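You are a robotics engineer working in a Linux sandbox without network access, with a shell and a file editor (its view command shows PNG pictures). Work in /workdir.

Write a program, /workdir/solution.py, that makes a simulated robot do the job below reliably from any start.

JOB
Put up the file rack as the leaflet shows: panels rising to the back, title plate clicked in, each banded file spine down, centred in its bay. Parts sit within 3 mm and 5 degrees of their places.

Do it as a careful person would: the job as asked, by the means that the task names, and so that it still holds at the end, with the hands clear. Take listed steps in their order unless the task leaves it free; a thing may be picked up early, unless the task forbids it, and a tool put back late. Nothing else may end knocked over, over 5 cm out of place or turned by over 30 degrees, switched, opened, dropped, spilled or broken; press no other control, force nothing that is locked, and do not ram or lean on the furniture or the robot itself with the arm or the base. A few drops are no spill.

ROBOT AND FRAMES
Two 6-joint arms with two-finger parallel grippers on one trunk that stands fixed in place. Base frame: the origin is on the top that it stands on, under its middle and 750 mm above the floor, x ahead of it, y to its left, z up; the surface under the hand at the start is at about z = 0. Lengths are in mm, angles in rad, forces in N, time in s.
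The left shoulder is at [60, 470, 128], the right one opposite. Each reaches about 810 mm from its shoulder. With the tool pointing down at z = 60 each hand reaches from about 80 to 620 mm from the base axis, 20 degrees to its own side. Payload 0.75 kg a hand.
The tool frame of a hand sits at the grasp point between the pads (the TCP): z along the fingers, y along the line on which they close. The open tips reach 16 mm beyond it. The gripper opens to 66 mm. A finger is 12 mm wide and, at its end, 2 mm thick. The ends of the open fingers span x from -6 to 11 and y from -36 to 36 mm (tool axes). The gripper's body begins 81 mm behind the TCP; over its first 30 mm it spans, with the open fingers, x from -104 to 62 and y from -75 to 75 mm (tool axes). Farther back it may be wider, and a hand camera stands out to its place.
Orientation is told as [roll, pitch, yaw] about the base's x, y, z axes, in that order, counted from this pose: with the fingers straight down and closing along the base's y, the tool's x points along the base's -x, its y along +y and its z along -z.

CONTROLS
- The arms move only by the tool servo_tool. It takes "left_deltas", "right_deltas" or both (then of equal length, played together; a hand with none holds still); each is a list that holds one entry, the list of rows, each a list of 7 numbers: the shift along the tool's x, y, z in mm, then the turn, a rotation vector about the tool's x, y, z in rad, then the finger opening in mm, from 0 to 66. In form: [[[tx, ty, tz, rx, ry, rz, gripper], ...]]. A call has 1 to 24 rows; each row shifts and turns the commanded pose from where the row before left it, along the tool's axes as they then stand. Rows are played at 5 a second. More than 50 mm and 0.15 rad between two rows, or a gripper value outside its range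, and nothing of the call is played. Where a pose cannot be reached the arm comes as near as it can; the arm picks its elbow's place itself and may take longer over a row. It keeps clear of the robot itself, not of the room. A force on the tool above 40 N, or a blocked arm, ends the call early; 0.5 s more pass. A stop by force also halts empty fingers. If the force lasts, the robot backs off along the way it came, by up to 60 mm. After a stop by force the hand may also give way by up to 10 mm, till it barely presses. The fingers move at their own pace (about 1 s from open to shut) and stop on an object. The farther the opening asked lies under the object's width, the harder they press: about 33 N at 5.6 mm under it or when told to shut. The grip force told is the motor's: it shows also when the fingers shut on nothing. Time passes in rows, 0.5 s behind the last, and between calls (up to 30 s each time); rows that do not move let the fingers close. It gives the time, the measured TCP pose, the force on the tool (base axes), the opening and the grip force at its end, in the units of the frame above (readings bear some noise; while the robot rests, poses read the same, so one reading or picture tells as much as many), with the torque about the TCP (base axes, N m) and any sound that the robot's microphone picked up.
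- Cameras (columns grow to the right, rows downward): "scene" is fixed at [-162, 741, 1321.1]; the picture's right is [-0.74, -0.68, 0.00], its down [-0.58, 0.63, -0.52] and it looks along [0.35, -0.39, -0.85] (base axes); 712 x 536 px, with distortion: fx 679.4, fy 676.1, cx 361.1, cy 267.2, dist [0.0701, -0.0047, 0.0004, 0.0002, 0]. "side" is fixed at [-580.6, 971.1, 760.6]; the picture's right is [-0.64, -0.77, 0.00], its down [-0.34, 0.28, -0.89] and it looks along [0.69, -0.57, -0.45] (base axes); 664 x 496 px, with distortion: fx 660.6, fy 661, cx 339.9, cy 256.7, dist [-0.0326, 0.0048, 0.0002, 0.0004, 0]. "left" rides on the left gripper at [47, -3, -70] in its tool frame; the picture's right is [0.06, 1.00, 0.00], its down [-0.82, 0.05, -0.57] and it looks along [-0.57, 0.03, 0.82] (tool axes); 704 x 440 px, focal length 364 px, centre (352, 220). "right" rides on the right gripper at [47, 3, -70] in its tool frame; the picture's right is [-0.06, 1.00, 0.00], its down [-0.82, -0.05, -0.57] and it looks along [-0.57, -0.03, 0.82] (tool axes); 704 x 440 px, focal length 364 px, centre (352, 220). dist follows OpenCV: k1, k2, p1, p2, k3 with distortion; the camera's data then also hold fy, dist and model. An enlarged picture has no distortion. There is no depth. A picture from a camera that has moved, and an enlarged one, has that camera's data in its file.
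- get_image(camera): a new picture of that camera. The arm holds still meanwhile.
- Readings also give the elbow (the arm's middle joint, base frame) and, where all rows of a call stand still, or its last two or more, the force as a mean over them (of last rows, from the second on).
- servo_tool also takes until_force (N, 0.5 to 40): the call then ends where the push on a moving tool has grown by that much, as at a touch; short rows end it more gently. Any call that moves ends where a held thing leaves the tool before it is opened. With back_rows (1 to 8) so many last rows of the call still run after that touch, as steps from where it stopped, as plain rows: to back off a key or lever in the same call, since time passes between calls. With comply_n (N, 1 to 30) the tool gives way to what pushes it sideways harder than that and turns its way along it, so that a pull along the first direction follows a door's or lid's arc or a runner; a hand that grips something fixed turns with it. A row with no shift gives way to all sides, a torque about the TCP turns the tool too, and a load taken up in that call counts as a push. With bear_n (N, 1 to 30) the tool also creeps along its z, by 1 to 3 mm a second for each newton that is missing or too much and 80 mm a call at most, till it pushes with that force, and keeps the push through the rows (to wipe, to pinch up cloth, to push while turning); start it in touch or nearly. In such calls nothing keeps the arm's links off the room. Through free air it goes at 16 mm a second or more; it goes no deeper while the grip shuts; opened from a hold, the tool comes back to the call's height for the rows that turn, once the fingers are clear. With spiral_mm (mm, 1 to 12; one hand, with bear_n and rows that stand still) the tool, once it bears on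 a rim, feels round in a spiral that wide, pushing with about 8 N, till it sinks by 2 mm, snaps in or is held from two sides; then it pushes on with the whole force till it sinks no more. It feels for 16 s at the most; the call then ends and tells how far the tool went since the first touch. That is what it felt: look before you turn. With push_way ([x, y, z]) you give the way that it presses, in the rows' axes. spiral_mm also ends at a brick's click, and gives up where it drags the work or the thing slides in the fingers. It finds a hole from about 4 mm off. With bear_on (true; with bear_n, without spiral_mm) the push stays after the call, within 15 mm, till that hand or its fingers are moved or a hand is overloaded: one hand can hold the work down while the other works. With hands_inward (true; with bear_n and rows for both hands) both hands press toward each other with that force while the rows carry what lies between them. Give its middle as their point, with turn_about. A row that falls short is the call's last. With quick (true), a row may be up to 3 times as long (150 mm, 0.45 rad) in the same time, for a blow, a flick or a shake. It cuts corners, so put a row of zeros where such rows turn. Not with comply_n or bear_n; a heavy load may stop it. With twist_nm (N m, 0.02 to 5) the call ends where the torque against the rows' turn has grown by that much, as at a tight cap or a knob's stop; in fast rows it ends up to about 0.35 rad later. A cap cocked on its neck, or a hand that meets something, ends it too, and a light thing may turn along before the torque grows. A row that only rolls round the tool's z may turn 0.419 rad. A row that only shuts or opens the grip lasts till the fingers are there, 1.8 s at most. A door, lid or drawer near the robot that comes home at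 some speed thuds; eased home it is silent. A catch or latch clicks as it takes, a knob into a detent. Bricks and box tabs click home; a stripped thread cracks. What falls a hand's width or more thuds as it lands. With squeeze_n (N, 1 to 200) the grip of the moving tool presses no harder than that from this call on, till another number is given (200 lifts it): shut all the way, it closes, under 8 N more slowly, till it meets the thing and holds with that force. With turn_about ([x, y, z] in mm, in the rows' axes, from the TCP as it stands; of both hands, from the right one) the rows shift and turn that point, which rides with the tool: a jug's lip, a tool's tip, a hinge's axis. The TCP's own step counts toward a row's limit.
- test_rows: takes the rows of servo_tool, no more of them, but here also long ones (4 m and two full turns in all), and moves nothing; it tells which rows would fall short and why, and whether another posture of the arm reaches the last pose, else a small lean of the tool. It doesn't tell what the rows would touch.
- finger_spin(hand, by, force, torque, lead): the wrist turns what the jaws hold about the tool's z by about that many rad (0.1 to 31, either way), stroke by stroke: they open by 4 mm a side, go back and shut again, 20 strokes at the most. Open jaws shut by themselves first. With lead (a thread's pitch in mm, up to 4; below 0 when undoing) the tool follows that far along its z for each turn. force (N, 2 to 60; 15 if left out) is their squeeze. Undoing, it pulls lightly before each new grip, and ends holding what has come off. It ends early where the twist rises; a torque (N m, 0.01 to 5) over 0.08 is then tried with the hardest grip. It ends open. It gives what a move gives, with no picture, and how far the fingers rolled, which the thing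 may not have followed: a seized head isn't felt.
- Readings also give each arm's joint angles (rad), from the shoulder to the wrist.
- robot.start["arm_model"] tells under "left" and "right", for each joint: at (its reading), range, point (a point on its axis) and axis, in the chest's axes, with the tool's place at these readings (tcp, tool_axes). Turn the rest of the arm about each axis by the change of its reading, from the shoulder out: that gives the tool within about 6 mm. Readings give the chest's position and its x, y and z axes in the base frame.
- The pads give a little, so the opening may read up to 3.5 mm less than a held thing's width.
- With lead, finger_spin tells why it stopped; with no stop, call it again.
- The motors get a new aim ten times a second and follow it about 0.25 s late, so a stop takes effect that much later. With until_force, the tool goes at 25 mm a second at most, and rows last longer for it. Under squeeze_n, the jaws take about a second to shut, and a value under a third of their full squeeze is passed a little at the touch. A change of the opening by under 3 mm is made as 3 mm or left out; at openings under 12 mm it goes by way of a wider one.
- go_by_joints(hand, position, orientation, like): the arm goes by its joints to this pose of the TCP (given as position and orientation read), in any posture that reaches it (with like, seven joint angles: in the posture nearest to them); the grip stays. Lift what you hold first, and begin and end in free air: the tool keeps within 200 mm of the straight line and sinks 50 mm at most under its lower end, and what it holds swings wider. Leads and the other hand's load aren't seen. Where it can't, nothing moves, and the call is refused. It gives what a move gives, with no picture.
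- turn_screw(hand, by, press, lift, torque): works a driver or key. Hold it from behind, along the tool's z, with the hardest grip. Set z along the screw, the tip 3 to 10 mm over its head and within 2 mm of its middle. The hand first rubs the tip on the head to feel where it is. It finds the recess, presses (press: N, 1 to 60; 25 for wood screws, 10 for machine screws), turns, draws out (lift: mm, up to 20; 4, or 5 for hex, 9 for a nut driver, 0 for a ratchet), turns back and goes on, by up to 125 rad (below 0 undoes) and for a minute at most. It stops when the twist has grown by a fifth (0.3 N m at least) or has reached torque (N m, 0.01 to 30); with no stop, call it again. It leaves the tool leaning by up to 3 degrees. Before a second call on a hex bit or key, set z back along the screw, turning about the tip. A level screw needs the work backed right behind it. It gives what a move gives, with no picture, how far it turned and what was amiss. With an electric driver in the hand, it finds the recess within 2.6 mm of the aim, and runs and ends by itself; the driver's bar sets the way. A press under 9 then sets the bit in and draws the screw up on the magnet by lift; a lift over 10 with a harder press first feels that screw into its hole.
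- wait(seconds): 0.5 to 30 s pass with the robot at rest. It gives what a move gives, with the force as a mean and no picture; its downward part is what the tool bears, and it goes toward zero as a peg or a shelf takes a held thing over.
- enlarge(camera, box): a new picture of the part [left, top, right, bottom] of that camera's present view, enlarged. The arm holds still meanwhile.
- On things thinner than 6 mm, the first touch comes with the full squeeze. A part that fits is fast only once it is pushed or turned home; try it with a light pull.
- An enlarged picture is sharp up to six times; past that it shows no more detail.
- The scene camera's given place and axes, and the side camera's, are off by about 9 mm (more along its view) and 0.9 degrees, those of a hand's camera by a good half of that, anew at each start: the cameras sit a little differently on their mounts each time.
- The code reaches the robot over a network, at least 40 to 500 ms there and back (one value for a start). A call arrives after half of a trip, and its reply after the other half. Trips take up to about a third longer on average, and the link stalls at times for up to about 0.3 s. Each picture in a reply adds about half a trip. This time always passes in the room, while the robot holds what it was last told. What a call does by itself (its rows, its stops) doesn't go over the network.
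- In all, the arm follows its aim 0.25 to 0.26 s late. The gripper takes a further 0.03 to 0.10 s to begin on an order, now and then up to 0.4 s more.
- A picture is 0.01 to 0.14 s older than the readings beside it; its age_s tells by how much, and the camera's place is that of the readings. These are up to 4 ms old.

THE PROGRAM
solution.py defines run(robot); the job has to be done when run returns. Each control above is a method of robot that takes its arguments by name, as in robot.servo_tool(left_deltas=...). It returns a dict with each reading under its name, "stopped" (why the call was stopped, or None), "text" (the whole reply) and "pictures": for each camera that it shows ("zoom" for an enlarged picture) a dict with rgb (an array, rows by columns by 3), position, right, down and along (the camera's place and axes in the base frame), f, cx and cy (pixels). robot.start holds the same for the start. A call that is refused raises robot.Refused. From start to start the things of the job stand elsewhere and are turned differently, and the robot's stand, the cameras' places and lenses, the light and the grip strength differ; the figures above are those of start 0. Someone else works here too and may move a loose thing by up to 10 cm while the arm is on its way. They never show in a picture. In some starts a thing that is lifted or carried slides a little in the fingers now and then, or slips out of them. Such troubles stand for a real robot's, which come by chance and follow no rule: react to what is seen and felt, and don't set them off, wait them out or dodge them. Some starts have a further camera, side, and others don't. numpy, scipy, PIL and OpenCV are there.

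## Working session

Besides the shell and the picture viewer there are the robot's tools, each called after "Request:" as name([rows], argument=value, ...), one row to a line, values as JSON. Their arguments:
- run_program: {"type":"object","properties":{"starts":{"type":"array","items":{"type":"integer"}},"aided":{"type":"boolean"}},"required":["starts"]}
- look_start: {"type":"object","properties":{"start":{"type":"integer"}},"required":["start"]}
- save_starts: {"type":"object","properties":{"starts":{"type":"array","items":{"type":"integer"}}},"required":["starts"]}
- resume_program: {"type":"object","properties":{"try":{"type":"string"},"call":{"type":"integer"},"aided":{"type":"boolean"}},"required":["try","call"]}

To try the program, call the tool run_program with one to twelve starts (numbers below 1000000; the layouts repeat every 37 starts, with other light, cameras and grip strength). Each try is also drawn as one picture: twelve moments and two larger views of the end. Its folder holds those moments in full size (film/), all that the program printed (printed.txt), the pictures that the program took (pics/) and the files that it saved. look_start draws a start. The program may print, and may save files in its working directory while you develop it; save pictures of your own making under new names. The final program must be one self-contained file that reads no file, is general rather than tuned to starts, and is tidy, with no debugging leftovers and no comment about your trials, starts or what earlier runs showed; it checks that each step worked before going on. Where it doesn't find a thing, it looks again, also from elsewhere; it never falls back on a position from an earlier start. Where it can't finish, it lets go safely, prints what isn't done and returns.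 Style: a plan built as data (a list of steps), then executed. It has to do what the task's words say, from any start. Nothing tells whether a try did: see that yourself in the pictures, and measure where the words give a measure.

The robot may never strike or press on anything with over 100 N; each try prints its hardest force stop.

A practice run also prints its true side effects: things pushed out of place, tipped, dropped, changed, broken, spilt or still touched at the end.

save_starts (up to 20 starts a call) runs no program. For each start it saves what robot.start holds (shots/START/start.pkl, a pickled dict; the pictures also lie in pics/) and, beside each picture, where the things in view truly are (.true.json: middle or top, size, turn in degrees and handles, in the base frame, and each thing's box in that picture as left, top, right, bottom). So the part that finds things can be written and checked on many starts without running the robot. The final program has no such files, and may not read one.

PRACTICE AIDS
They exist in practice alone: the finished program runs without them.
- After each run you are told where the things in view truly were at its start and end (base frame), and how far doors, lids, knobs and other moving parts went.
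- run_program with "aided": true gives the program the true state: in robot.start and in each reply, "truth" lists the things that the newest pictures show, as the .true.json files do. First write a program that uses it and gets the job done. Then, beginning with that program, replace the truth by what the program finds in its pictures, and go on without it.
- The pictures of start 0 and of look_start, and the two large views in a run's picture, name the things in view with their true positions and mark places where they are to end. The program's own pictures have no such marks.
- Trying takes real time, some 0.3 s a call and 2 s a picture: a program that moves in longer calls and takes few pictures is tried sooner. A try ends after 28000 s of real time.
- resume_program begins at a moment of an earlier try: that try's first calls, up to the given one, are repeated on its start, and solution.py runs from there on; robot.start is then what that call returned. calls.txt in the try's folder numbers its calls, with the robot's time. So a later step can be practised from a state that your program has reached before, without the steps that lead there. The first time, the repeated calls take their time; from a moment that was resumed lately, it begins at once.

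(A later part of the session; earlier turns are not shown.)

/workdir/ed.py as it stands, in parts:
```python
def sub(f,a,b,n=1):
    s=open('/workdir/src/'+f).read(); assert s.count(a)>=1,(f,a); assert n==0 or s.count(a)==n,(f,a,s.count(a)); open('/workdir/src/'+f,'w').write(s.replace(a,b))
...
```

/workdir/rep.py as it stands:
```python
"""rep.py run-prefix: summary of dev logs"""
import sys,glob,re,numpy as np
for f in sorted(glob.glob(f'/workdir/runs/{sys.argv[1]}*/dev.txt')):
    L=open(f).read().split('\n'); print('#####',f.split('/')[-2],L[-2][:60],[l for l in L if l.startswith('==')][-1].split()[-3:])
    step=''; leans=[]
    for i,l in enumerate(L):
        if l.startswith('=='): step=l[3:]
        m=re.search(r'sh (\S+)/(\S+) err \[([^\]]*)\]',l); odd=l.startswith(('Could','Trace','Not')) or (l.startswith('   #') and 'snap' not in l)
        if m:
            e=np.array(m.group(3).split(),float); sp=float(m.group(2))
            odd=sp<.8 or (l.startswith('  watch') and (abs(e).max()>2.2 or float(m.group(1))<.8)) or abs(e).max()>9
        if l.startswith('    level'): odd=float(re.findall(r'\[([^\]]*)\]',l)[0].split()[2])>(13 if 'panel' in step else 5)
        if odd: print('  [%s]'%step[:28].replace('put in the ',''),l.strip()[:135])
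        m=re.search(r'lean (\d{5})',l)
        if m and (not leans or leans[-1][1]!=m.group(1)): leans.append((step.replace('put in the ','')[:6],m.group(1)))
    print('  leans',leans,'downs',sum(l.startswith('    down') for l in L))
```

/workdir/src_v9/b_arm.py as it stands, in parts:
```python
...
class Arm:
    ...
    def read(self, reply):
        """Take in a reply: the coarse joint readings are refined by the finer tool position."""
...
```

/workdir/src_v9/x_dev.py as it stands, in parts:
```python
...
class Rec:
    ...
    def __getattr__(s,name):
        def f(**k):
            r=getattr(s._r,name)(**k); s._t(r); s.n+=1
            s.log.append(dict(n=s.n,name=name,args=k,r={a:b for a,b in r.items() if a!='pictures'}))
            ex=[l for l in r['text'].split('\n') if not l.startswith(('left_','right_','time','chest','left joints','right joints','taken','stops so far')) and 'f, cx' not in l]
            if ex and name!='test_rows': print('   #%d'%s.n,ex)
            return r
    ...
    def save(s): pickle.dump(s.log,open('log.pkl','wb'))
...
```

```bash
cd /workdir && python rep.py 031 | cut -c1-220
```

```text
##### 031_start226 The rack is put up. ['610', '1248.3', '216']
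  [find the title plate 0 50 10] found title  sh 0.00/0.75 err [-0.9 -6.  -0. ] t0
  [110 mm panel 0 18] hover [0.89] 110 mm sh 0.00/0.89 err [10.4  1.3  0.1] t0
  [title plate 0 262] hover [0.79] title  sh 0.00/0.79 err [ 5.6 -5.  -0.5] t0
  [orange file 0 458] post base sh 0.49/0.49 err [-4.8  3.2]
  [blue file 0 539 1] hover [0.78] blue f sh 0.00/0.78 err [ 4.2 -2.4 -0.2] t0
  [blue file 0 539 1] watch blue f sh 0.99/0.88 err [-0.6 -0.1  2.3] t0 fault [26.16  6.94 42.78] [-0.03  0.24  0.58]
  [blue file 0 539 1] watch blue f sh 0.95/0.77 err [-0.3  0.6  2.9] t0 fault [-0.4  -1.66 19.43] [ 0.07  0.01 -0.13]
  leans [('90 mm ', '00000')] downs 9
##### 031_start230 The rack is put up. ['553', '1311.3', '170']
  [fetch the purple file 0 350 ] hover [0.78 0.81] purple sh 0.00/0.78 err [-0.  -4.6 -1. ] t0
  [fetch the blue file 0 495 11] hover [0.75] blue f sh 0.00/0.75 err [ 1.9 -6.1  0.9] t0
  leans [('90 mm ', '02000'), ('title ', '00000')] downs 8
##### 031_start231 The rack is put up. ['636', '1314.6', '188']
  [find the base 0 0 0.0 1] #1 ['head pan, tilt: [-0.063, 0.894]']
  [find the base 0 0 0.0 1] #2 ['head pan, tilt: [-0.063, 0.894]']
  [find the base 0 0 0.0 1] #4 ['head pan, tilt: [-0.063, 0.894]']
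  [find the base 0 0 0.0 1] #6 ['head pan, tilt: [-0.063, 0.894]']
  [find the base 0 0 0.0 1] #8 ['head pan, tilt: [-0.063, 0.894]']
  [find the base 0 0 0.0 1] #10 ['head pan, tilt: [-0.063, 0.894]']
  [find the base 0 0 0.0 1] #12 ['head pan, tilt: [-0.063, 0.894]']
  [find the base 0 0 0.0 1] #14 ['head pan, tilt: [-0.063, 0.894]']
  [find the base 0 0 0.0 1] #16 ['head pan, tilt: [-0.063, 0.894]']
  [find the base 0 0 0.0 1] #17 ['head pan, tilt: [-0.063, 0.894]']
  [find the base 0 0 0.0 1] #19 ['head pan, tilt: [-0.063, 0.894]']
  [find the base 0 0 0.0 1] #21 ['head pan, tilt: [-0.063, 0.894]']
  [find the base 0 0 0.0 1] #23 ['head pan, tilt: [-0.063, 0.894]']
  [find the base 0 0 0.0 1] #25 ['head pan, tilt: [-0.063, 0.894]']
  [find the base 0 0 0.0 1] #27 ['head pan, tilt: [-0.063, 0.894]']
  [find the files 0 27 68.9 17] #28 ['head pan, tilt: [-0.063, 0.894]']
  [find the files 0 27 68.9 17] #30 ['head pan, tilt: [-0.063, 0.894]']
  [find the files 0 27 68.9 17] #32 ['head pan, tilt: [-0.063, 0.894]']
  [find the files 0 27 68.9 17] #34 ['head pan, tilt: [-0.063, 0.894]']
  [find the files 0 27 68.9 17] #36 ['head pan, tilt: [-0.063, 0.894]']
  [find the panels 0 37 85.2 20] #38 ['head pan, tilt: [-0.063, 0.894]']
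  [find the panels 0 37 85.2 20] #40 ['head pan, tilt: [-0.063, 0.894]']
  [find the panels 0 37 85.2 20] #42 ['head pan, tilt: [-0.063, 0.894]']
  [find the panels 0 37 85.2 20] #44 ['head pan, tilt: [-0.063, 0.894]']
  [find the title plate 0 45 97] #46 ['head pan, tilt: [-0.063, 0.894]']
  [find the title plate 0 45 97] #48 ['head pan, tilt: [-0.063, 0.894]']
  [make room for the files 0 49] #50 ['head pan, tilt: [-0.063, 0.894]']
  [make room for the files 0 49] #51 ['head pan, tilt: [-0.063, 0.894]']
  [make room for the files 0 49] #52 ['head pan, tilt: [-0.063, 0.894]']
  [make room for the files 0 49] #54 ['head pan, tilt: [-0.063, 0.894]']
  [make room for the files 0 49] #55 ['head pan, tilt: [-0.063, 0.894]']
  [make room for the files 0 49] #56 ['head pan, tilt: [-0.063, 0.894]']
  [make room for the files 0 49] #57 ['head pan, tilt: [-0.063, 0.894]']
  [make room for the files 0 49] #58 ['head pan, tilt: [-0.063, 0.894]']
  [make room for the files 0 49] #59 ['head pan, tilt: [-0.063, 0.894]']
  [make room for the files 0 49] #60 ['head pan, tilt: [-0.063, 0.894]']
  [make room for the files 0 49] #61 ['head pan, tilt: [-0.063, 0.894]']
  [make room for the files 0 49] #62 ['head pan, tilt: [-0.063, 0.894]']
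  [make room for the files 0 49] #63 ['head pan, tilt: [-0.063, 0.894]']
  [make room for the files 0 49] #64 ['head pan, tilt: [-0.063, 0.894]']
  [make room for the files 0 49] #65 ['head pan, tilt: [-0.063, 0.894]']
  [make room for the files 0 49] #66 ['head pan, tilt: [-0.063, 0.894]']
  [make room for the files 0 49] #67 ['head pan, tilt: [-0.063, 0.894]']
  [make room for the files 0 49] #68 ['head pan, tilt: [-0.063, 0.894]']
  [170 mm panel 0 69] #70 ['head pan, tilt: [-0.063, 0.894]']
  [170 mm panel 0 69] #71 ['head pan, tilt: [-0.063, 0.894]']
  [170 mm panel 0 69] #73 ['head pan, tilt: [-0.063, 0.894]']
  [170 mm panel 0 69] #74 ['head pan, tilt: [-0.063, 0.894]']
  [170 mm panel 0 69] #75 ['head pan, tilt: [-0.063, 0.894]']
  [170 mm panel 0 69] #76 ['head pan, tilt: [-0.063, 0.894]']
  [170 mm panel 0 69] #77 ['head pan, tilt: [-0.063, 0.894]']
  [170 mm panel 0 69] #78 ['head pan, tilt: [-0.063, 0.894]']
  [170 mm panel 0 69] #80 ['head pan, tilt: [-0.063, 0.894]']
  [170 mm panel 0 69] #81 ['head pan, tilt: [-0.063, 0.894]']
  [170 mm panel 0 69] #82 ['head pan, tilt: [-0.063, 0.894]']
  [170 mm panel 0 69] #83 ['head pan, tilt: [-0.063, 0.894]']
  [170 mm panel 0 69] #86 ['head pan, tilt: [-0.063, 0.894]']
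  [170 mm panel 0 69] #89 ['head pan, tilt: [-0.063, 0.894]']
  [170 mm panel 0 69] #90 ['head pan, tilt: [-0.063, 0.894]']
  [170 mm panel 0 69] #93 ['head pan, tilt: [-0.063, 0.894]']
  [170 mm panel 0 69] #96 ['head pan, tilt: [-0.063, 0.894]']
  [170 mm panel 0 69] #97 ['head pan, tilt: [-0.063, 0.894]']
  [170 mm panel 0 69] #98 ['head pan, tilt: [-0.063, 0.894]']
  [170 mm panel 0 69] #99 ['head pan, tilt: [-0.063, 0.894]']
  [170 mm panel 0 69] #100 ['head pan, tilt: [-0.063, 0.894]']
  [170 mm panel 0 69] #101 ['head pan, tilt: [-0.063, 0.894]']
  [170 mm panel 0 69] #102 ['head pan, tilt: [-0.063, 0.894]']
  [170 mm panel 0 69] #103 ['head pan, tilt: [-0.063, 0.894]']
  [170 mm panel 0 69] #104 ['head pan, tilt: [-0.063, 0.894]']
  [170 mm panel 0 69] #105 ['head pan, tilt: [-0.063, 0.894]']
  [170 mm panel 0 69] #106 ['head pan, tilt: [-0.063, 0.894]']
  [170 mm panel 0 69] #107 ['head pan, tilt: [-0.063, 0.894]']
  [170 mm panel 0 69] #110 ['head pan, tilt: [-0.063, 0.894]']
  [150 mm panel 0 11] #113 ['head pan, tilt: [-0.063, 0.894]']
  [150 mm panel 0 11] #114 ['head pan, tilt: [-0.063, 0.894]']
  [150 mm panel 0 11] #116 ['head pan, tilt: [-0.063, 0.894]']
  [150 mm panel 0 11] #117 ['head pan, tilt: [-0.063, 0.894]']
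  [150 mm panel 0 11] #118 ['head pan, tilt: [-0.063, 0.894]']
  [150 mm panel 0 11] #119 ['head pan, tilt: [-0.063, 0.894]']
  [150 mm panel 0 11] #120 ['head pan, tilt: [-0.063, 0.894]']
  [150 mm panel 0 11] #122 ['head pan, tilt: [-0.063, 0.894]']
  [150 mm panel 0 11] #123 ['head pan, tilt: [-0.063, 0.894]']
  [150 mm panel 0 11] #124 ['head pan, tilt: [-0.063, 0.894]']
  [150 mm panel 0 11] #125 ['head pan, tilt: [-0.063, 0.894]']
  [150 mm panel 0 11] #128 ['head pan, tilt: [-0.063, 0.894]']
  [150 mm panel 0 11] #131 ['head pan, tilt: [-0.063, 0.894]']
  [150 mm panel 0 11] #132 ['head pan, tilt: [-0.063, 0.894]']
  [150 mm panel 0 11] #133 ['head pan, tilt: [-0.063, 0.894]']
  [150 mm panel 0 11] #134 ['head pan, tilt: [-0.063, 0.894]']
  [150 mm panel 0 11] #135 ['head pan, tilt: [-0.063, 0.894]']
  [150 mm panel 0 11] #136 ['head pan, tilt: [-0.063, 0.894]']
  [150 mm panel 0 11] #137 ['head pan, tilt: [-0.063, 0.894]']
  [150 mm panel 0 11] #138 ['head pan, tilt: [-0.063, 0.894]']
  [150 mm panel 0 11] #139 ['head pan, tilt: [-0.063, 0.894]']
  [150 mm panel 0 11] #140 ['head pan, tilt: [-0.063, 0.894]']
  [150 mm panel 0 11] #141 ['head pan, tilt: [-0.063, 0.894]']
  [150 mm panel 0 11] #142 ['head pan, tilt: [-0.063, 0.894]']
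  [150 mm panel 0 11] #145 ['head pan, tilt: [-0.063, 0.894]']
  [130 mm panel 0 14] #148 ['head pan, tilt: [-0.063, 0.894]']
  [130 mm panel 0 14] #149 ['head pan, tilt: [-0.063, 0.894]']
  [130 mm panel 0 14] #151 ['head pan, tilt: [-0.063, 0.894]']
  [130 mm panel 0 14] #152 ['head pan, tilt: [-0.063, 0.894]']
  [130 mm panel 0 14] #153 ['head pan, tilt: [-0.063, 0.894]']
  [130 mm panel 0 14] #154 ['head pan, tilt: [-0.063, 0.894]']
  [130 mm panel 0 14] #155 ['head pan, tilt: [-0.063, 0.894]']
  [130 mm panel 0 14] #157 ['head pan, tilt: [-0.063, 0.894]']
  [130 mm panel 0 14] #158 ['head pan, tilt: [-0.063, 0.894]']
  [130 mm panel 0 14] #159 ['head pan, tilt: [-0.063, 0.894]']
  [130 mm panel 0 14] #160 ['head pan, tilt: [-0.063, 0.894]']
  [130 mm panel 0 14] #163 ['head pan, tilt: [-0.063, 0.894]']
  [130 mm panel 0 14] #166 ['head pan, tilt: [-0.063, 0.894]']
  [130 mm panel 0 14] #167 ['head pan, tilt: [-0.063, 0.894]']
  [130 mm panel 0 14] #168 ['head pan, tilt: [-0.063, 0.894]']
  [130 mm panel 0 14] #169 ['head pan, tilt: [-0.063, 0.894]']
  [130 mm panel 0 14] #170 ['head pan, tilt: [-0.063, 0.894]']
  [130 mm panel 0 14] #171 ['head pan, tilt: [-0.063, 0.894]']
  [130 mm panel 0 14] #172 ['head pan, tilt: [-0.063, 0.894]']
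  [130 mm panel 0 14] #173 ['head pan, tilt: [-0.063, 0.894]']
  [130 mm panel 0 14] #174 ['head pan, tilt: [-0.063, 0.894]']
  [130 mm panel 0 14] #175 ['head pan, tilt: [-0.063, 0.894]']
  [130 mm panel 0 14] #176 ['head pan, tilt: [-0.063, 0.894]']
  [130 mm panel 0 14] #179 ['head pan, tilt: [-0.063, 0.894]']
  [110 mm panel 0 18] #182 ['head pan, tilt: [-0.063, 0.894]']
  [110 mm panel 0 18] #183 ['head pan, tilt: [-0.063, 0.894]']
  [110 mm panel 0 18] #185 ['head pan, tilt: [-0.063, 0.894]']
  [110 mm panel 0 18] #186 ['head pan, tilt: [-0.063, 0.894]']
  [110 mm panel 0 18] #187 ['head pan, tilt: [-0.063, 0.894]']
  [110 mm panel 0 18] #188 ['head pan, tilt: [-0.063, 0.894]']
  [110 mm panel 0 18] #189 ['head pan, tilt: [-0.063, 0.894]']
  [110 mm panel 0 18] #190 ['head pan, tilt: [-0.063, 0.894]']
  [110 mm panel 0 18] #192 ['head pan, tilt: [-0.063, 0.894]']
  [110 mm panel 0 18] #193 ['head pan, tilt: [-0.063, 0.894]']
  [110 mm panel 0 18] #194 ['head pan, tilt: [-0.063, 0.894]']
  [110 mm panel 0 18] #195 ['head pan, tilt: [-0.063, 0.894]']
  [110 mm panel 0 18] #198 ['head pan, tilt: [-0.063, 0.894]']
  [110 mm panel 0 18] #201 ['head pan, tilt: [-0.063, 0.894]']
  [110 mm panel 0 18] #202 ['head pan, tilt: [-0.063, 0.894]']
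  [110 mm panel 0 18] #203 ['head pan, tilt: [-0.063, 0.894]']
  [110 mm panel 0 18] #204 ['head pan, tilt: [-0.063, 0.894]']
  [110 mm panel 0 18] #205 ['head pan, tilt: [-0.063, 0.894]']
  [110 mm panel 0 18] #206 ['head pan, tilt: [-0.063, 0.894]']
  [110 mm panel 0 18] #207 ['head pan, tilt: [-0.063, 0.894]']
  [110 mm panel 0 18] #208 ['head pan, tilt: [-0.063, 0.894]']
  [110 mm panel 0 18] #209 ['head pan, tilt: [-0.063, 0.894]']
  [110 mm panel 0 18] #210 ['head pan, tilt: [-0.063, 0.894]']
  [110 mm panel 0 18] #211 ['head pan, tilt: [-0.063, 0.894]']
  [110 mm panel 0 18] #212 ['head pan, tilt: [-0.063, 0.894]']
  [110 mm panel 0 18] #215 ['head pan, tilt: [-0.063, 0.894]']
  [90 mm panel 0 217] #218 ['head pan, tilt: [-0.063, 0.894]']
  [90 mm panel 0 217] #219 ['head pan, tilt: [-0.063, 0.894]']
  [90 mm panel 0 217] #221 ['head pan, tilt: [-0.063, 0.894]']
  [90 mm panel 0 217] #222 ['head pan, tilt: [-0.063, 0.894]']
  [90 mm panel 0 217] #223 ['head pan, tilt: [-0.063, 0.894]']
  [90 mm panel 0 217] #224 ['head pan, tilt: [-0.063, 0.894]']
  [90 mm panel 0 217] #225 ['head pan, tilt: [-0.063, 0.894]']
  [90 mm panel 0 217] #227 ['head pan, tilt: [-0.063, 0.894]']
  [90 mm panel 0 217] #228 ['head pan, tilt: [-0.063, 0.894]']
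  [90 mm panel 0 217] #229 ['head pan, tilt: [-0.063, 0.894]']
  [90 mm panel 0 217] #230 ['head pan, tilt: [-0.063, 0.894]']
  [90 mm panel 0 217] #233 ['head pan, tilt: [-0.063, 0.894]']
  [90 mm panel 0 217] #236 ['head pan, tilt: [-0.063, 0.894]']
  [90 mm panel 0 217] #237 ['head pan, tilt: [-0.063, 0.894]']
  [90 mm panel 0 217] #238 ['head pan, tilt: [-0.063, 0.894]']
  [90 mm panel 0 217] #239 ['head pan, tilt: [-0.063, 0.894]']
  [90 mm panel 0 217] #240 ['head pan, tilt: [-0.063, 0.894]']
  [90 mm panel 0 217] #241 ['head pan, tilt: [-0.063, 0.894]']
  [90 mm panel 0 217] #242 ['head pan, tilt: [-0.063, 0.894]']
  [90 mm panel 0 217] #243 ['head pan, tilt: [-0.063, 0.894]']
  [90 mm panel 0 217] #244 ['head pan, tilt: [-0.063, 0.894]']
  [90 mm panel 0 217] #247 ['head pan, tilt: [-0.063, 0.894]']
  [title plate 0 249] #250 ['head pan, tilt: [-0.063, 0.894]']
  [title plate 0 249] #251 ['head pan, tilt: [-0.063, 0.894]']
  [title plate 0 249] #253 ['head pan, tilt: [-0.063, 0.894]']
  [title plate 0 249] #254 ['head pan, tilt: [-0.063, 0.894]']
  [title plate 0 249] #255 ['head pan, tilt: [-0.063, 0.894]']
  [title plate 0 249] #256 ['head pan, tilt: [-0.063, 0.894]']
  [title plate 0 249] #257 ['head pan, tilt: [-0.063, 0.894]']
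  [title plate 0 249] #259 ['head pan, tilt: [-0.063, 0.894]']
  [title plate 0 249] #260 ['head pan, tilt: [-0.063, 0.894]']
  [title plate 0 249] #261 ['head pan, tilt: [-0.063, 0.894]']
  [title plate 0 249] #264 ['head pan, tilt: [-0.063, 0.894]']
  [title plate 0 249] #265 ['head pan, tilt: [-0.063, 0.894]']
  [title plate 0 249] #266 ['head pan, tilt: [-0.063, 0.894]']
  [title plate 0 249] #267 ['head pan, tilt: [-0.063, 0.894]']
  [title plate 0 249] #268 ['head pan, tilt: [-0.063, 0.894]']
  [title plate 0 249] #269 ['head pan, tilt: [-0.063, 0.894]']
  [title plate 0 249] #270 ['head pan, tilt: [-0.063, 0.894]']
  [title plate 0 249] #271 ['head pan, tilt: [-0.063, 0.894]']
  [title plate 0 249] #273 ['head pan, tilt: [-0.063, 0.894]']
  [title plate 0 249] #274 ['head pan, tilt: [-0.063, 0.894]']
  [title plate 0 249] #275 ['head pan, tilt: [-0.063, 0.894]']
  [straighten the panels 0 277 ] #278 ['head pan, tilt: [-0.063, 0.894]']
  [straighten the panels 0 277 ] #279 ['head pan, tilt: [-0.063, 0.894]']
  [straighten the panels 0 277 ] #281 ['head pan, tilt: [-0.063, 0.894]']
  [straighten the panels 0 277 ] #284 ['head pan, tilt: [-0.063, 0.894]']
  [straighten the panels 0 277 ] #287 ['head pan, tilt: [-0.063, 0.894]']
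  [straighten the panels 0 277 ] #290 ['head pan, tilt: [-0.063, 0.894]']
  [fetch the yellow file 0 292 ] #293 ['head pan, tilt: [-0.063, 0.894]']
  [fetch the yellow file 0 292 ] #294 ['head pan, tilt: [-0.063, 0.894]']
  [fetch the yellow file 0 292 ] #295 ['head pan, tilt: [-0.063, 0.894]']
  [fetch the yellow file 0 292 ] #296 ['head pan, tilt: [-0.063, 0.894]']
  [fetch the yellow file 0 292 ] #298 ['head pan, tilt: [-0.063, 0.894]']
  [fetch the yellow file 0 292 ] #299 ['head pan, tilt: [-0.063, 0.894]']
  [fetch the yellow file 0 292 ] #300 ['head pan, tilt: [-0.063, 0.894]']
  [fetch the yellow file 0 292 ] #301 ['head pan, tilt: [-0.063, 0.894]']
  [fetch the yellow file 0 292 ] #302 ['head pan, tilt: [-0.063, 0.894]']
  [fetch the yellow file 0 292 ] #303 ['head pan, tilt: [-0.063, 0.894]']
  [fetch the yellow file 0 292 ] #304 ['head pan, tilt: [-0.063, 0.894]']
  [fetch the yellow file 0 292 ] #305 ['head pan, tilt: [-0.063, 0.894]']
  [fetch the yellow file 0 292 ] #306 ['head pan, tilt: [-0.063, 0.894]']
  [fetch the yellow file 0 292 ] #307 ['head pan, tilt: [-0.063, 0.894]']
  [fetch the yellow file 0 292 ] #308 ['head pan, tilt: [-0.063, 0.894]']
< truncated lines 228-290 >
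... [fetch the purple file 0 382 ] #397 ['head pan, tilt: [-0.063, 0.894]']
  [fetch the purple file 0 382 ] #398 ['head pan, tilt: [-0.063, 0.894]']
  [fetch the purple file 0 382 ] #399 ['head pan, tilt: [-0.063, 0.894]']
  [fetch the purple file 0 382 ] #400 ['head pan, tilt: [-0.063, 0.894]']
  [fetch the purple file 0 382 ] #401 ['head pan, tilt: [-0.063, 0.894]']
  [fetch the purple file 0 382 ] #402 ['head pan, tilt: [-0.063, 0.894]']
  [purple file 0 402] #403 ['head pan, tilt: [-0.063, 0.894]']
  [purple file 0 402] #404 ['head pan, tilt: [-0.063, 0.894]']
  [purple file 0 402] #406 ['head pan, tilt: [-0.063, 0.894]']
  [purple file 0 402] #407 ['head pan, tilt: [-0.063, 0.894]']
  [purple file 0 402] #408 ['head pan, tilt: [-0.063, 0.894]']
  [purple file 0 402] #409 ['head pan, tilt: [-0.063, 0.894]']
  [purple file 0 402] #410 ['head pan, tilt: [-0.063, 0.894]']
  [purple file 0 402] #411 ['head pan, tilt: [-0.063, 0.894]']
  [purple file 0 402] #412 ['head pan, tilt: [-0.063, 0.894]']
  [purple file 0 402] #413 ['head pan, tilt: [-0.063, 0.894]']
  [purple file 0 402] #415 ['head pan, tilt: [-0.063, 0.894]']
  [purple file 0 402] #416 ['head pan, tilt: [-0.063, 0.894]']
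  [purple file 0 402] #417 ['head pan, tilt: [-0.063, 0.894]']
  [purple file 0 402] #418 ['head pan, tilt: [-0.063, 0.894]']
  [purple file 0 402] #419 ['head pan, tilt: [-0.063, 0.894]']
  [purple file 0 402] #420 ['head pan, tilt: [-0.063, 0.894]']
  [purple file 0 402] #421 ['head pan, tilt: [-0.063, 0.894]']
  [purple file 0 402] #424 ['head pan, tilt: [-0.063, 0.894]']
  [purple file 0 402] #427 ['head pan, tilt: [-0.063, 0.894]']
  [purple file 0 402] #428 ['head pan, tilt: [-0.063, 0.894]']
  [purple file 0 402] #429 ['head pan, tilt: [-0.063, 0.894]']
  [purple file 0 402] #430 ['head pan, tilt: [-0.063, 0.894]']
  [purple file 0 402] #431 ['head pan, tilt: [-0.063, 0.894]']
  [purple file 0 402] #432 ['head pan, tilt: [-0.063, 0.894]']
  [purple file 0 402] #433 ['head pan, tilt: [-0.063, 0.894]']
  [purple file 0 402] #436 ['head pan, tilt: [-0.063, 0.894]']
  [purple file 0 402] #439 ['head pan, tilt: [-0.063, 0.894]']
  [purple file 0 402] #440 ['head pan, tilt: [-0.063, 0.894]']
  [purple file 0 402] #441 ['head pan, tilt: [-0.063, 0.894]']
  [purple file 0 402] #442 ['head pan, tilt: [-0.063, 0.894]']
  [purple file 0 402] #443 ['head pan, tilt: [-0.063, 0.894]']
  [purple file 0 402] #444 ['head pan, tilt: [-0.063, 0.894]']
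  [purple file 0 402] #445 ['head pan, tilt: [-0.063, 0.894]']
  [purple file 0 402] #448 ['head pan, tilt: [-0.063, 0.894]']
  [purple file 0 402] #451 ['head pan, tilt: [-0.063, 0.894]']
  [purple file 0 402] #452 ['head pan, tilt: [-0.063, 0.894]']
  [purple file 0 402] #453 ['head pan, tilt: [-0.063, 0.894]']
  [purple file 0 402] #456 ['head pan, tilt: [-0.063, 0.894]']
  [fetch the orange file 0 458 ] #459 ['head pan, tilt: [-0.063, 0.894]']
  [fetch the orange file 0 458 ] #460 ['head pan, tilt: [-0.063, 0.894]']
  [fetch the orange file 0 458 ] #461 ['head pan, tilt: [-0.063, 0.894]']
  [fetch the orange file 0 458 ] #462 ['head pan, tilt: [-0.063, 0.894]']
  [fetch the orange file 0 458 ] #464 ['head pan, tilt: [-0.063, 0.894]']
  [fetch the orange file 0 458 ] #465 ['head pan, tilt: [-0.063, 0.894]']
  [fetch the orange file 0 458 ] #466 ['head pan, tilt: [-0.063, 0.894]']
  [fetch the orange file 0 458 ] #467 ['head pan, tilt: [-0.063, 0.894]']
  [fetch the orange file 0 458 ] #468 ['head pan, tilt: [-0.063, 0.894]']
  [fetch the orange file 0 458 ] #469 ['head pan, tilt: [-0.063, 0.894]']
  [fetch the orange file 0 458 ] #470 ['head pan, tilt: [-0.063, 0.894]']
  [fetch the orange file 0 458 ] #471 ['head pan, tilt: [-0.063, 0.894]']
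  [fetch the orange file 0 458 ] #472 ['head pan, tilt: [-0.063, 0.894]']
  [fetch the orange file 0 458 ] #473 ['head pan, tilt: [-0.063, 0.894]']
  [fetch the orange file 0 458 ] #474 ['head pan, tilt: [-0.063, 0.894]']
  [fetch the orange file 0 458 ] #475 ['head pan, tilt: [-0.063, 0.894]']
  [fetch the orange file 0 458 ] #476 ['head pan, tilt: [-0.063, 0.894]']
  [fetch the orange file 0 458 ] #477 ['head pan, tilt: [-0.063, 0.894]']
  [orange file 0 477] #478 ['head pan, tilt: [-0.063, 0.894]']
  [orange file 0 477] #479 ['head pan, tilt: [-0.063, 0.894]']
  [orange file 0 477] #481 ['head pan, tilt: [-0.063, 0.894]']
  [orange file 0 477] #482 ['head pan, tilt: [-0.063, 0.894]']
  [orange file 0 477] #483 ['head pan, tilt: [-0.063, 0.894]']
  [orange file 0 477] #484 ['head pan, tilt: [-0.063, 0.894]']
  [orange file 0 477] #485 ['head pan, tilt: [-0.063, 0.894]', 'stopped in row 6 (left hand): the held thing left the tool; the commanded pose is now the mea
  [orange file 0 477] Could not put in the orange file: the left arm was stopped: stopped in row 6 (left hand): the held thing left the tool; the commanded p
  [orange file 0 477] #486 ['head pan, tilt: [-0.063, 0.894]']
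  [orange file 0 477] #487 ['head pan, tilt: [-0.063, 0.894]']
  [orange file 0 477] #488 ['head pan, tilt: [-0.063, 0.894]']
  [orange file 0 477] #489 ['head pan, tilt: [-0.063, 0.894]']
  [orange file 1 489] #490 ['head pan, tilt: [-0.063, 0.894]']
  [orange file 1 489] #491 ['head pan, tilt: [-0.063, 0.894]']
  [orange file 1 489] #492 ['head pan, tilt: [-0.063, 0.894]']
  [orange file 1 489] #494 ['head pan, tilt: [-0.063, 0.894]']
  [orange file 1 489] #496 ['head pan, tilt: [-0.063, 0.894]']
  [orange file 1 489] #497 ['head pan, tilt: [-0.063, 0.894]']
  [orange file 1 489] #499 ['head pan, tilt: [-0.063, 0.894]']
  [orange file 1 489] #500 ['head pan, tilt: [-0.063, 0.894]']
  [orange file 1 489] #501 ['head pan, tilt: [-0.063, 0.894]']
  [orange file 1 489] #502 ['head pan, tilt: [-0.063, 0.894]']
  [orange file 1 489] #503 ['head pan, tilt: [-0.063, 0.894]']
  [orange file 1 489] #504 ['head pan, tilt: [-0.063, 0.894]']
  [orange file 1 489] #506 ['head pan, tilt: [-0.063, 0.894]']
  [orange file 1 489] #507 ['head pan, tilt: [-0.063, 0.894]']
  [orange file 1 489] #508 ['head pan, tilt: [-0.063, 0.894]']
  [orange file 1 489] #509 ['head pan, tilt: [-0.063, 0.894]']
  [orange file 1 489] #510 ['head pan, tilt: [-0.063, 0.894]']
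  [orange file 1 489] #513 ['head pan, tilt: [-0.063, 0.894]']
  [orange file 1 489] #516 ['head pan, tilt: [-0.063, 0.894]']
  [orange file 1 489] #517 ['head pan, tilt: [-0.063, 0.894]']
  [orange file 1 489] #518 ['head pan, tilt: [-0.063, 0.894]']
  [orange file 1 489] #519 ['head pan, tilt: [-0.063, 0.894]']
  [orange file 1 489] #520 ['head pan, tilt: [-0.063, 0.894]']
  [orange file 1 489] #521 ['head pan, tilt: [-0.063, 0.894]']
  [orange file 1 489] #522 ['head pan, tilt: [-0.063, 0.894]']
  [orange file 1 489] #525 ['head pan, tilt: [-0.063, 0.894]']
  [orange file 1 489] #528 ['head pan, tilt: [-0.063, 0.894]']
  [orange file 1 489] #529 ['head pan, tilt: [-0.063, 0.894]']
  [orange file 1 489] #530 ['head pan, tilt: [-0.063, 0.894]']
  [orange file 1 489] #531 ['head pan, tilt: [-0.063, 0.894]']
  [orange file 1 489] #532 ['head pan, tilt: [-0.063, 0.894]']
  [orange file 1 489] #533 ['head pan, tilt: [-0.063, 0.894]']
  [orange file 1 489] #534 ['head pan, tilt: [-0.063, 0.894]']
  [orange file 1 489] #537 ['head pan, tilt: [-0.063, 0.894]']
  [orange file 1 489] #540 ['head pan, tilt: [-0.063, 0.894]']
  [orange file 1 489] #541 ['head pan, tilt: [-0.063, 0.894]']
  [orange file 1 489] #542 ['head pan, tilt: [-0.063, 0.894]']
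  [orange file 1 489] #543 ['head pan, tilt: [-0.063, 0.894]']
  [orange file 1 489] #544 ['head pan, tilt: [-0.063, 0.894]']
  [orange file 1 489] #545 ['head pan, tilt: [-0.063, 0.894]']
  [orange file 1 489] #546 ['head pan, tilt: [-0.063, 0.894]']
  [orange file 1 489] #549 ['head pan, tilt: [-0.063, 0.894]']
  [orange file 1 489] #552 ['head pan, tilt: [-0.063, 0.894]']
  [orange file 1 489] #553 ['head pan, tilt: [-0.063, 0.894]']
  [orange file 1 489] #554 ['head pan, tilt: [-0.063, 0.894]']
  [orange file 1 489] #557 ['head pan, tilt: [-0.063, 0.894]']
  [fetch the blue file 0 559 11] #560 ['head pan, tilt: [-0.063, 0.894]']
  [fetch the blue file 0 559 11] #561 ['head pan, tilt: [-0.063, 0.894]']
  [fetch the blue file 0 559 11] #562 ['head pan, tilt: [-0.063, 0.894]']
  [fetch the blue file 0 559 11] #563 ['head pan, tilt: [-0.063, 0.894]']
  [fetch the blue file 0 559 11] #565 ['head pan, tilt: [-0.063, 0.894]']
  [fetch the blue file 0 559 11] #566 ['head pan, tilt: [-0.063, 0.894]']
  [fetch the blue file 0 559 11] #567 ['head pan, tilt: [-0.063, 0.894]']
  [fetch the blue file 0 559 11] #568 ['head pan, tilt: [-0.063, 0.894]']
  [fetch the blue file 0 559 11] #569 ['head pan, tilt: [-0.063, 0.894]', 'stopped in row 8 (right hand): the held thing left the tool; the commanded pose is now the me
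  [fetch the blue file 0 559 11] Could not fetch the blue file: the right arm was stopped: stopped in row 8 (right hand): the held thing left the tool; the commanded po
  [fetch the blue file 0 559 11] #570 ['head pan, tilt: [-0.063, 0.894]']
  [fetch the blue file 0 559 11] #571 ['head pan, tilt: [-0.063, 0.894]']
  [fetch the blue file 0 559 11] #572 ['head pan, tilt: [-0.063, 0.894]']
  [fetch the blue file 0 559 11] #573 ['head pan, tilt: [-0.063, 0.894]']
  [fetch the blue file 1 573 11] #574 ['head pan, tilt: [-0.063, 0.894]']
  [fetch the blue file 1 573 11] #575 ['head pan, tilt: [-0.063, 0.894]']
  [fetch the blue file 1 573 11] #576 ['head pan, tilt: [-0.063, 0.894]']
  [fetch the blue file 1 573 11] #578 ['head pan, tilt: [-0.063, 0.894]']
  [fetch the blue file 1 573 11] #580 ['head pan, tilt: [-0.063, 0.894]']
  [fetch the blue file 1 573 11] #581 ['head pan, tilt: [-0.063, 0.894]']
  [fetch the blue file 1 573 11] #583 ['head pan, tilt: [-0.063, 0.894]']
  [fetch the blue file 1 573 11] #584 ['head pan, tilt: [-0.063, 0.894]']
  [fetch the blue file 1 573 11] #585 ['head pan, tilt: [-0.063, 0.894]']
  [fetch the blue file 1 573 11] #586 ['head pan, tilt: [-0.063, 0.894]']
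  [fetch the blue file 1 573 11] #587 ['head pan, tilt: [-0.063, 0.894]']
  [fetch the blue file 1 573 11] #588 ['head pan, tilt: [-0.063, 0.894]']
  [fetch the blue file 1 573 11] #589 ['head pan, tilt: [-0.063, 0.894]']
  [fetch the blue file 1 573 11] #590 ['head pan, tilt: [-0.063, 0.894]']
  [fetch the blue file 1 573 11] #591 ['head pan, tilt: [-0.063, 0.894]']
  [fetch the blue file 1 573 11] #592 ['head pan, tilt: [-0.063, 0.894]']
  [fetch the blue file 1 573 11] #593 ['head pan, tilt: [-0.063, 0.894]']
  [fetch the blue file 1 573 11] #594 ['head pan, tilt: [-0.063, 0.894]']
  [fetch the blue file 1 573 11] #595 ['head pan, tilt: [-0.063, 0.894]']
  [fetch the blue file 1 573 11] #596 ['head pan, tilt: [-0.063, 0.894]']
  [fetch the blue file 1 573 11] #597 ['head pan, tilt: [-0.063, 0.894]']
  [fetch the blue file 1 573 11] #598 ['head pan, tilt: [-0.063, 0.894]']
  [blue file 0 598 1] #599 ['head pan, tilt: [-0.063, 0.894]']
  [blue file 0 598 1] #600 ['head pan, tilt: [-0.063, 0.894]']
  [blue file 0 598 1] #602 ['head pan, tilt: [-0.063, 0.894]']
  [blue file 0 598 1] #603 ['head pan, tilt: [-0.063, 0.894]']
  [blue file 0 598 1] #604 ['head pan, tilt: [-0.063, 0.894]']
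  [blue file 0 598 1] #605 ['head pan, tilt: [-0.063, 0.894]']
  [blue file 0 598 1] #606 ['head pan, tilt: [-0.063, 0.894]']
  [blue file 0 598 1] #607 ['head pan, tilt: [-0.063, 0.894]']
  [blue file 0 598 1] #609 ['head pan, tilt: [-0.063, 0.894]']
  [blue file 0 598 1] #610 ['head pan, tilt: [-0.063, 0.894]']
  [blue file 0 598 1] #611 ['head pan, tilt: [-0.063, 0.894]']
  [blue file 0 598 1] #612 ['head pan, tilt: [-0.063, 0.894]']
  [blue file 0 598 1] #615 ['head pan, tilt: [-0.063, 0.894]']
  [blue file 0 598 1] #618 ['head pan, tilt: [-0.063, 0.894]']
  [blue file 0 598 1] #619 ['head pan, tilt: [-0.063, 0.894]']
  [blue file 0 598 1] #620 ['head pan, tilt: [-0.063, 0.894]']
  [blue file 0 598 1] #621 ['head pan, tilt: [-0.063, 0.894]']
  [blue file 0 598 1] #622 ['head pan, tilt: [-0.063, 0.894]']
  [blue file 0 598 1] #623 ['head pan, tilt: [-0.063, 0.894]']
  [blue file 0 598 1] #626 ['head pan, tilt: [-0.063, 0.894]']
  [blue file 0 598 1] #629 ['head pan, tilt: [-0.063, 0.894]']
  [blue file 0 598 1] #630 ['head pan, tilt: [-0.063, 0.894]']
  [blue file 0 598 1] #631 ['head pan, tilt: [-0.063, 0.894]']
  [blue file 0 598 1] #634 ['head pan, tilt: [-0.063, 0.894]']
  [clear the hands 0 636 1314.6] #637 ['head pan, tilt: [-0.063, 0.894]']
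  [clear the hands 0 636 1314.6] #638 ['head pan, tilt: [-0.063, 0.894]']
  [clear the hands 0 636 1314.6] #639 ['head pan, tilt: [-0.063, 0.894]']
  leans [('90 mm ', '00000')] downs 9
##### 031_start232 The rack is put up. ['562', '1343.5', '194']
  [150 mm panel 0 81] watch 150 mm sh 0.92/0.98 err [-0.5 -1.7  2.4] t0 lean 30 fault [ 2.11 -0.53  2.38] [0.08 0.13 0.01]
  [fetch the orange file 0 424 ] #444 ["right hand out of reach, approached as far as the arm can: row 1 (row 1: the arm can't take that pose from this posture; short b
  [fetch the orange file 0 424 ] Could not fetch the orange file: the right arm was stopped: no way there.
  leans [('90 mm ', '30000'), ('straig', '00000'), ('yellow', '30000')] downs 5
##### 031_start233 The rack is put up. ['614', '1339.6', '197']
  [purple file 0 363] Could not put in the purple file: the purple file does not stand in the middle of its bay.
  leans [('90 mm ', '00000')] downs 9
##### 031_start234 The rack is put up. ['578', '1188.4', '188']
  leans [('90 mm ', '00000')] downs 9
##### 031_start235 The rack is put up. ['629', '1268.0', '191']
  [170 mm panel 0 48] watch 170 mm sh 0.94/0.75 err [-0.3 -0.1  1.1] t4 fault [-0.53 -2.25 54.13] [-0.06 -4.37 -0.18]
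  [170 mm panel 0 48] Could not put in the 170 mm panel: the 170 mm panel or the base is not where it should be.
  [150 mm panel 0 96] hover [0.72] 150 mm sh 0.00/0.72 err [-6.5  0.9  0.6] t0
  [90 mm panel 0 207] level [-2.1   2.19 16.05]
  [straighten the panels 0 287 ] watch 170 mm sh 0.93/0.83 err [2.1 3.3 0.2] t3 lean 30000 fault [-1.72  5.09  0.2 ] [-2.44  0.23  0.2 ]
  [straighten the panels 0 287 ] Could not straighten the panels: the 170 mm panel does not sit in its slot.
  [straighten the panels 1 298 ] watch 170 mm sh 0.87/0.84 err [ 1.6  3.2 -0.1] t3 lean 30000 fault [-1.46  4.61 -0.12] [-2.49  0.46  0.09]
  [straighten the panels 1 298 ] watch 170 mm sh 0.99/0.93 err [0.7 3.4 0.1] t3 lean 30000 fault [-1.91 -2.24  0.15] [ 2.57 -0.03  0.18]
  [straighten the panels 1 298 ] watch 170 mm sh 0.98/0.87 err [ 1.5  2.7 -1.4] t0 lean 00000 fault [-2.13  1.47 -1.45] [-0.09 -0.02  0.13]
  leans [('90 mm ', '30000'), ('straig', '00000')] downs 6
##### 031_start236 The rack is put up. ['570', '1135.4', '166']
  [170 mm panel 0 71] watch 170 mm sh 0.96/0.94 err [-0.1 -3.   1.2] t3 fault [ 3.11 -1.05 52.24] [-0.04 -2.65  0.34]
  [fetch the orange file 0 424 ] hover [0.79 0.62] orange sh 0.00/0.79 err [-3.   5.4 -0.5] t0
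  leans [('90 mm ', '00000')] downs 7
```

```bash
cd /workdir && sed -n '/== straighten/,$p' runs/031_start232/dev.txt | cut -c1-200
```

```text
== straighten the panels 0 248 562.4 61
  post base sh 0.97/0.97 err [-0.7  0.1]
  watch 170 mm sh 0.97/0.98 err [-0.1  0.2  0.1] t3 lean 30000 fault [-0.53  3.93  0.07] [-2.69 -0.04 -0.03]
  watch 170 mm sh 0.97/0.99 err [0.2 0.4 0. ] t0 lean 00000 fault [-0.53  0.19  0.01] [-0.11 -0.01 -0.01]
  watch 150 mm sh 0.96/0.99 err [ 0.5  0.1 -0.3] t0 lean 00000 fault [ 0.4   0.49 -0.32] [-0.16 -0.07 -0.03]
== fetch the yellow file 0 278 627.5 69
  hover [0.91 0.73 0.84] yellow sh 0.00/0.91 err [ 1.1 -3.3 -1.7] t0
    stand [6.93 0.64 6.75] [ 0.04 -1.57  0.07]
== put in the yellow file 0 303 694.9 73
  hover [0.91] yellow sh 0.00/0.91 err [ 2.7  4.7 -1.8] t0
  post base sh 0.81/0.81 err [-2.3  0.2]
  watch yellow sh 0.99/1.00 err [0.5 0.2 0. ] t1 fault [11.52  2.38 39.55] [ 1.01  0.06 -0.3 ]
  watch yellow sh 0.99/0.98 err [-0.2  0.6  0.9] t0 fault [-0.31  2.17 20.39] [-0.3   0.12 -0.23]
    down [-1.84 -1.75 -0.88] [-0.45  0.52  0.28] [0. 0.]
  watch yellow sh 0.99/0.97 err [-0.4  1.  -0.5] t1 lean 30000 fault [-1.14 -1.63  0.02] [-0.52  0.02  0.59]
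    down [-0.89  0.    0.  ] [-0.05  0.4   0.19] [0.35 0.6 ]
  watch yellow sh 1.00/1.00 err [-0.8  0.8 -0.5] t0 lean 30000 fault [-0.48 -0.25  0.01] [-0.11  0.02  0.22]
  watch yellow sh 0.99/1.00 err [-0.3  0.9 -0.5] t0 lean 30000 fault [-0.48 -0.67  0.02] [0.13 0.02 0.23]
== fetch the purple file 0 359 822.4 99
  hover [0.81 0.71 0.94] purple sh 0.00/0.81 err [ 2.3 -3.3 -0.2] t0
    stand [ 2.98 -0.99  3.4 ] [-0.2  -0.98  0.03]
== put in the purple file 0 381 888.3 104
  hover [0.95] purple sh 0.00/0.95 err [2.  1.7 1.1] t0
  post base sh 0.92/0.92 err [-2.6  2.5]
  watch purple sh 0.99/0.99 err [0.1 0.3 0.1] t0 fault [15.83  2.7  31.63] [0.73 0.02 0.  ]
  watch purple sh 0.99/0.95 err [-0.8  0.1  1.5] t0 fault [-1.46  1.81 18.  ] [ 0.31 -0.35 -0.1 ]
    down [-1.    0.95 -1.85] [-0.12  0.43 -0.29] [0.51 0.74]
  watch purple sh 1.00/0.99 err [-0.4  0.2 -0.3] t1 lean 30000 fault [-0.42  0.39  0.16] [-0.44 -0.   -0.11]
  watch purple sh 0.99/0.99 err [-0.5  0.5 -0.4] t0 lean 30000 fault [-0.32 -0.5   0.13] [ 0.06  0.   -0.08]
== fetch the orange file 0 424 989.9 129
  hover [0.91 0.92] orange sh 0.00/0.91 err [ 5.3 -3.8  1.2] t0
    stand [12.65 -1.91 17.65] [-0.29 -2.77 -0.1 ]
   #444 ["right hand out of reach, approached as far as the arm can: row 1 (row 1: the arm can't take that pose from this posture; short by 0.0 mm and 0.052 rad)"]
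Could not fetch the orange file: the right arm was stopped: no way there.
== fetch the orange file 1 446 1054.0 135
  desk orange sh 0.00/0.87 err [ 4.3 -5.2 -0.5] t0
== put in the orange file 0 455 1076.8 138
  hover [0.91 0.98] orange sh 0.00/0.91 err [ 2.9 -5.5  1.6] t0
  post base sh 0.87/0.87 err [-3.7  2.3]
  watch orange sh 1.00/0.89 err [ 0.6 -0.2  0.7] t0 fault [20.87  3.19 38.19] [0.48 0.03 0.12]
    down [-0.99  0.05  1.1 ] [-0.16  0.53 -0.13] [0.63 0.9 ]
  watch orange sh 1.00/0.87 err [ 0.1 -0.2 -0.5] t0 lean 30000 fault [-0.2   0.88  0.04] [-0.13 -0.   -0.23]
  watch orange sh 1.00/0.86 err [-0.3 -0.1 -0.5] t0 lean 30000 fault [-0.09  0.3   0.03] [ 0.13  0.01 -0.24]
== fetch the blue file 0 491 1161.8 159
  hover [0.96] blue f sh 0.00/0.96 err [ 3.9 -3.4 -0.6] t0
    stand [ 4.54 -0.7   3.01] [-0.2  -1.1   0.25]
== put in the blue file 0 515 1234.0 166
  hover [0.89] blue f sh 0.00/0.89 err [ 3.8  4.1 -1.9] t0
  post base sh 0.88/0.88 err [-3.6  0.5]
  watch blue f sh 0.99/0.89 err [ 1.8 -0.3  0.6] t0 fault [12.92  2.11 40.08] [0.89 0.21 0.08]
  watch blue f sh 0.98/0.85 err [ 1.  -0.6  1.6] t0 fault [-0.31  1.04 17.11] [ 0.18 -0.27  0.2 ]
    down [ 0.39  0.49 -1.14] [-0.12  0.11 -0.02] [0.69 0.71]
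  watch blue f sh 0.99/0.88 err [ 1.2  0.2 -0.7] t1 lean 30000 fault [ 0.6  -0.19 -0.15] [-0.16 -0.01  0.04]
  watch blue f sh 0.99/0.87 err [ 1.4  0.2 -0.8] t0 lean 30000 fault [ 0.64 -1.44 -0.27] [ 0.43 -0.01  0.03]
== clear the hands 0 562 1343.5 194
The rack is put up.
```

```bash
cd /workdir && python - <<'E'
from ed import *
sub('x_dev.py',"'taken','stops so far'","'taken','stops so far','head pan'")
s=open('rep.py').read().replace("and 'snap' not in l)","and 'snap' not in l and not l.endswith(\"]']\"))"); open('rep.py','w').write(s)
E
for r in 023 024 025 026 027 028 029 030; do python rep.py $r | grep leans | cut -c1-150; done | sort | uniq -c | sort -rn | awk '{$NF="";print}' | grep -i 'yell\|purp\|oran\|blue' ; ls runs/031_start232/pics | sed -n '100,130p' | tr '\n' ' '; sed -n '304,335p' runs/031_start232/calls.txt | cut -c1-160
```

```text
1 leans [('90 mm ', '30200'), ('straig', '00200'), ('orange', '00000')] downs 
1 leans [('90 mm ', '30000'), ('straig', '00000'), ('yellow', '30000'), ('yellow', '33000')] downs 
1 leans [('90 mm ', '10000'), ('straig', '20000'), ('purple', '00000')] downs 
1 leans [('90 mm ', '02200'), ('title ', '00200'), ('blue f', '00000')] downs 
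165_zoom.png 167_zoom.json 167_zoom.png 168_zoom.json 168_zoom.png 182_zoom.json 182_zoom.png 183_zoom.json 183_zoom.png 185_zoom.json 185_zoom.png 186_zoom.json 186_zoom.png 190_left.json 190_left.png 196_right.json 196_right.png 202_zoom.json 202_zoom.png 203_zoom.json 203_zoom.png 205_zoom.json 205_zoom.png 206_zoom.json 206_zoom.png 210_zoom.json 210_zoom.png 211_zoom.json 211_zoom.png 213_zoom.json 213_zoom.png 304 696.4 s servo_tool
305 701.5 s servo_tool
306 701.8 s get_image
307 704.2 s servo_tool
308 706.4 s servo_tool
309 708.4 s servo_tool
310 710.6 s servo_tool
311 714.3 s servo_tool
312 718.0 s servo_tool
313 723.5 s servo_tool
314 723.9 s get_image
315 726.9 s servo_tool
316 728.7 s servo_tool
317 730.2 s servo_tool
318 734.0 s servo_tool
319 738.2 s servo_tool
320 738.6 s enlarge
321 739.1 s enlarge
322 743.6 s servo_tool
323 744.0 s enlarge
324 744.6 s enlarge
325 750.9 s servo_tool
326 755.0 s servo_tool
327 755.3 s enlarge
328 755.9 s enlarge
329 760.3 s servo_tool
330 760.6 s enlarge
331 761.2 s enlarge
332 767.9 s servo_tool
333 769.5 s servo_tool
334 771.2 s servo_tool
335 772.7 s servo_toolTraceback (most recent call last):
  File "/workdir/rep.py", line 4, in <module>
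    L=open(f).read().split('\n'); print('#####',f.split('/')[-2],L[-2][:60],[l for l in L if l.startswith('==')][-1].split()[-3:])
                                                                            ~~~~~~~~~~~~~~~~~~~~~~~~~~~~~~~~~~~~^^^^
IndexError: list index out of range
```

```bash
cd /workdir && for r in 023 024 025 026 027 028 029 030; do python rep.py $r 2>/dev/null| grep -B30 "'yellow', '33000'" | grep '####' | tail -1; done; python - <<'E'
from PIL import Image
import glob
fs=[glob.glob(f'runs/031_start232/pics/{n}_*.png')[0] for n in (290,314,321,324,328,331) if glob.glob(f'runs/031_start232/pics/{n}_*.png')]
print(fs)
W=Image.new('RGB',(704*2,440*3))
for k,f in enumerate(fs): W.paste(Image.open(f).rotate(180).resize((704,440)),(704*(k%2),440*(k//2)))
W.save('m.png')
E
ls runs/031_start232/pics | grep png | awk -F_ '$1>255 && $1<340' | tr '\n' ' '
```

```text
['runs/031_start232/pics/314_zoom.png', 'runs/031_start232/pics/321_zoom.png', 'runs/031_start232/pics/324_zoom.png']
261_zoom.png 262_zoom.png 264_zoom.png 265_zoom.png 268_left.png 275_right.png 279_zoom.png 280_zoom.png 291_zoom.png 292_zoom.png 295_right.png 297_zoom.png 298_zoom.png 301_zoom.png 302_zoom.png 313_zoom.png 314_zoom.png 317_zoom.png 318_zoom.png 320_zoom.png 321_zoom.png 323_zoom.png 324_zoom.png 329_right.png 
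```

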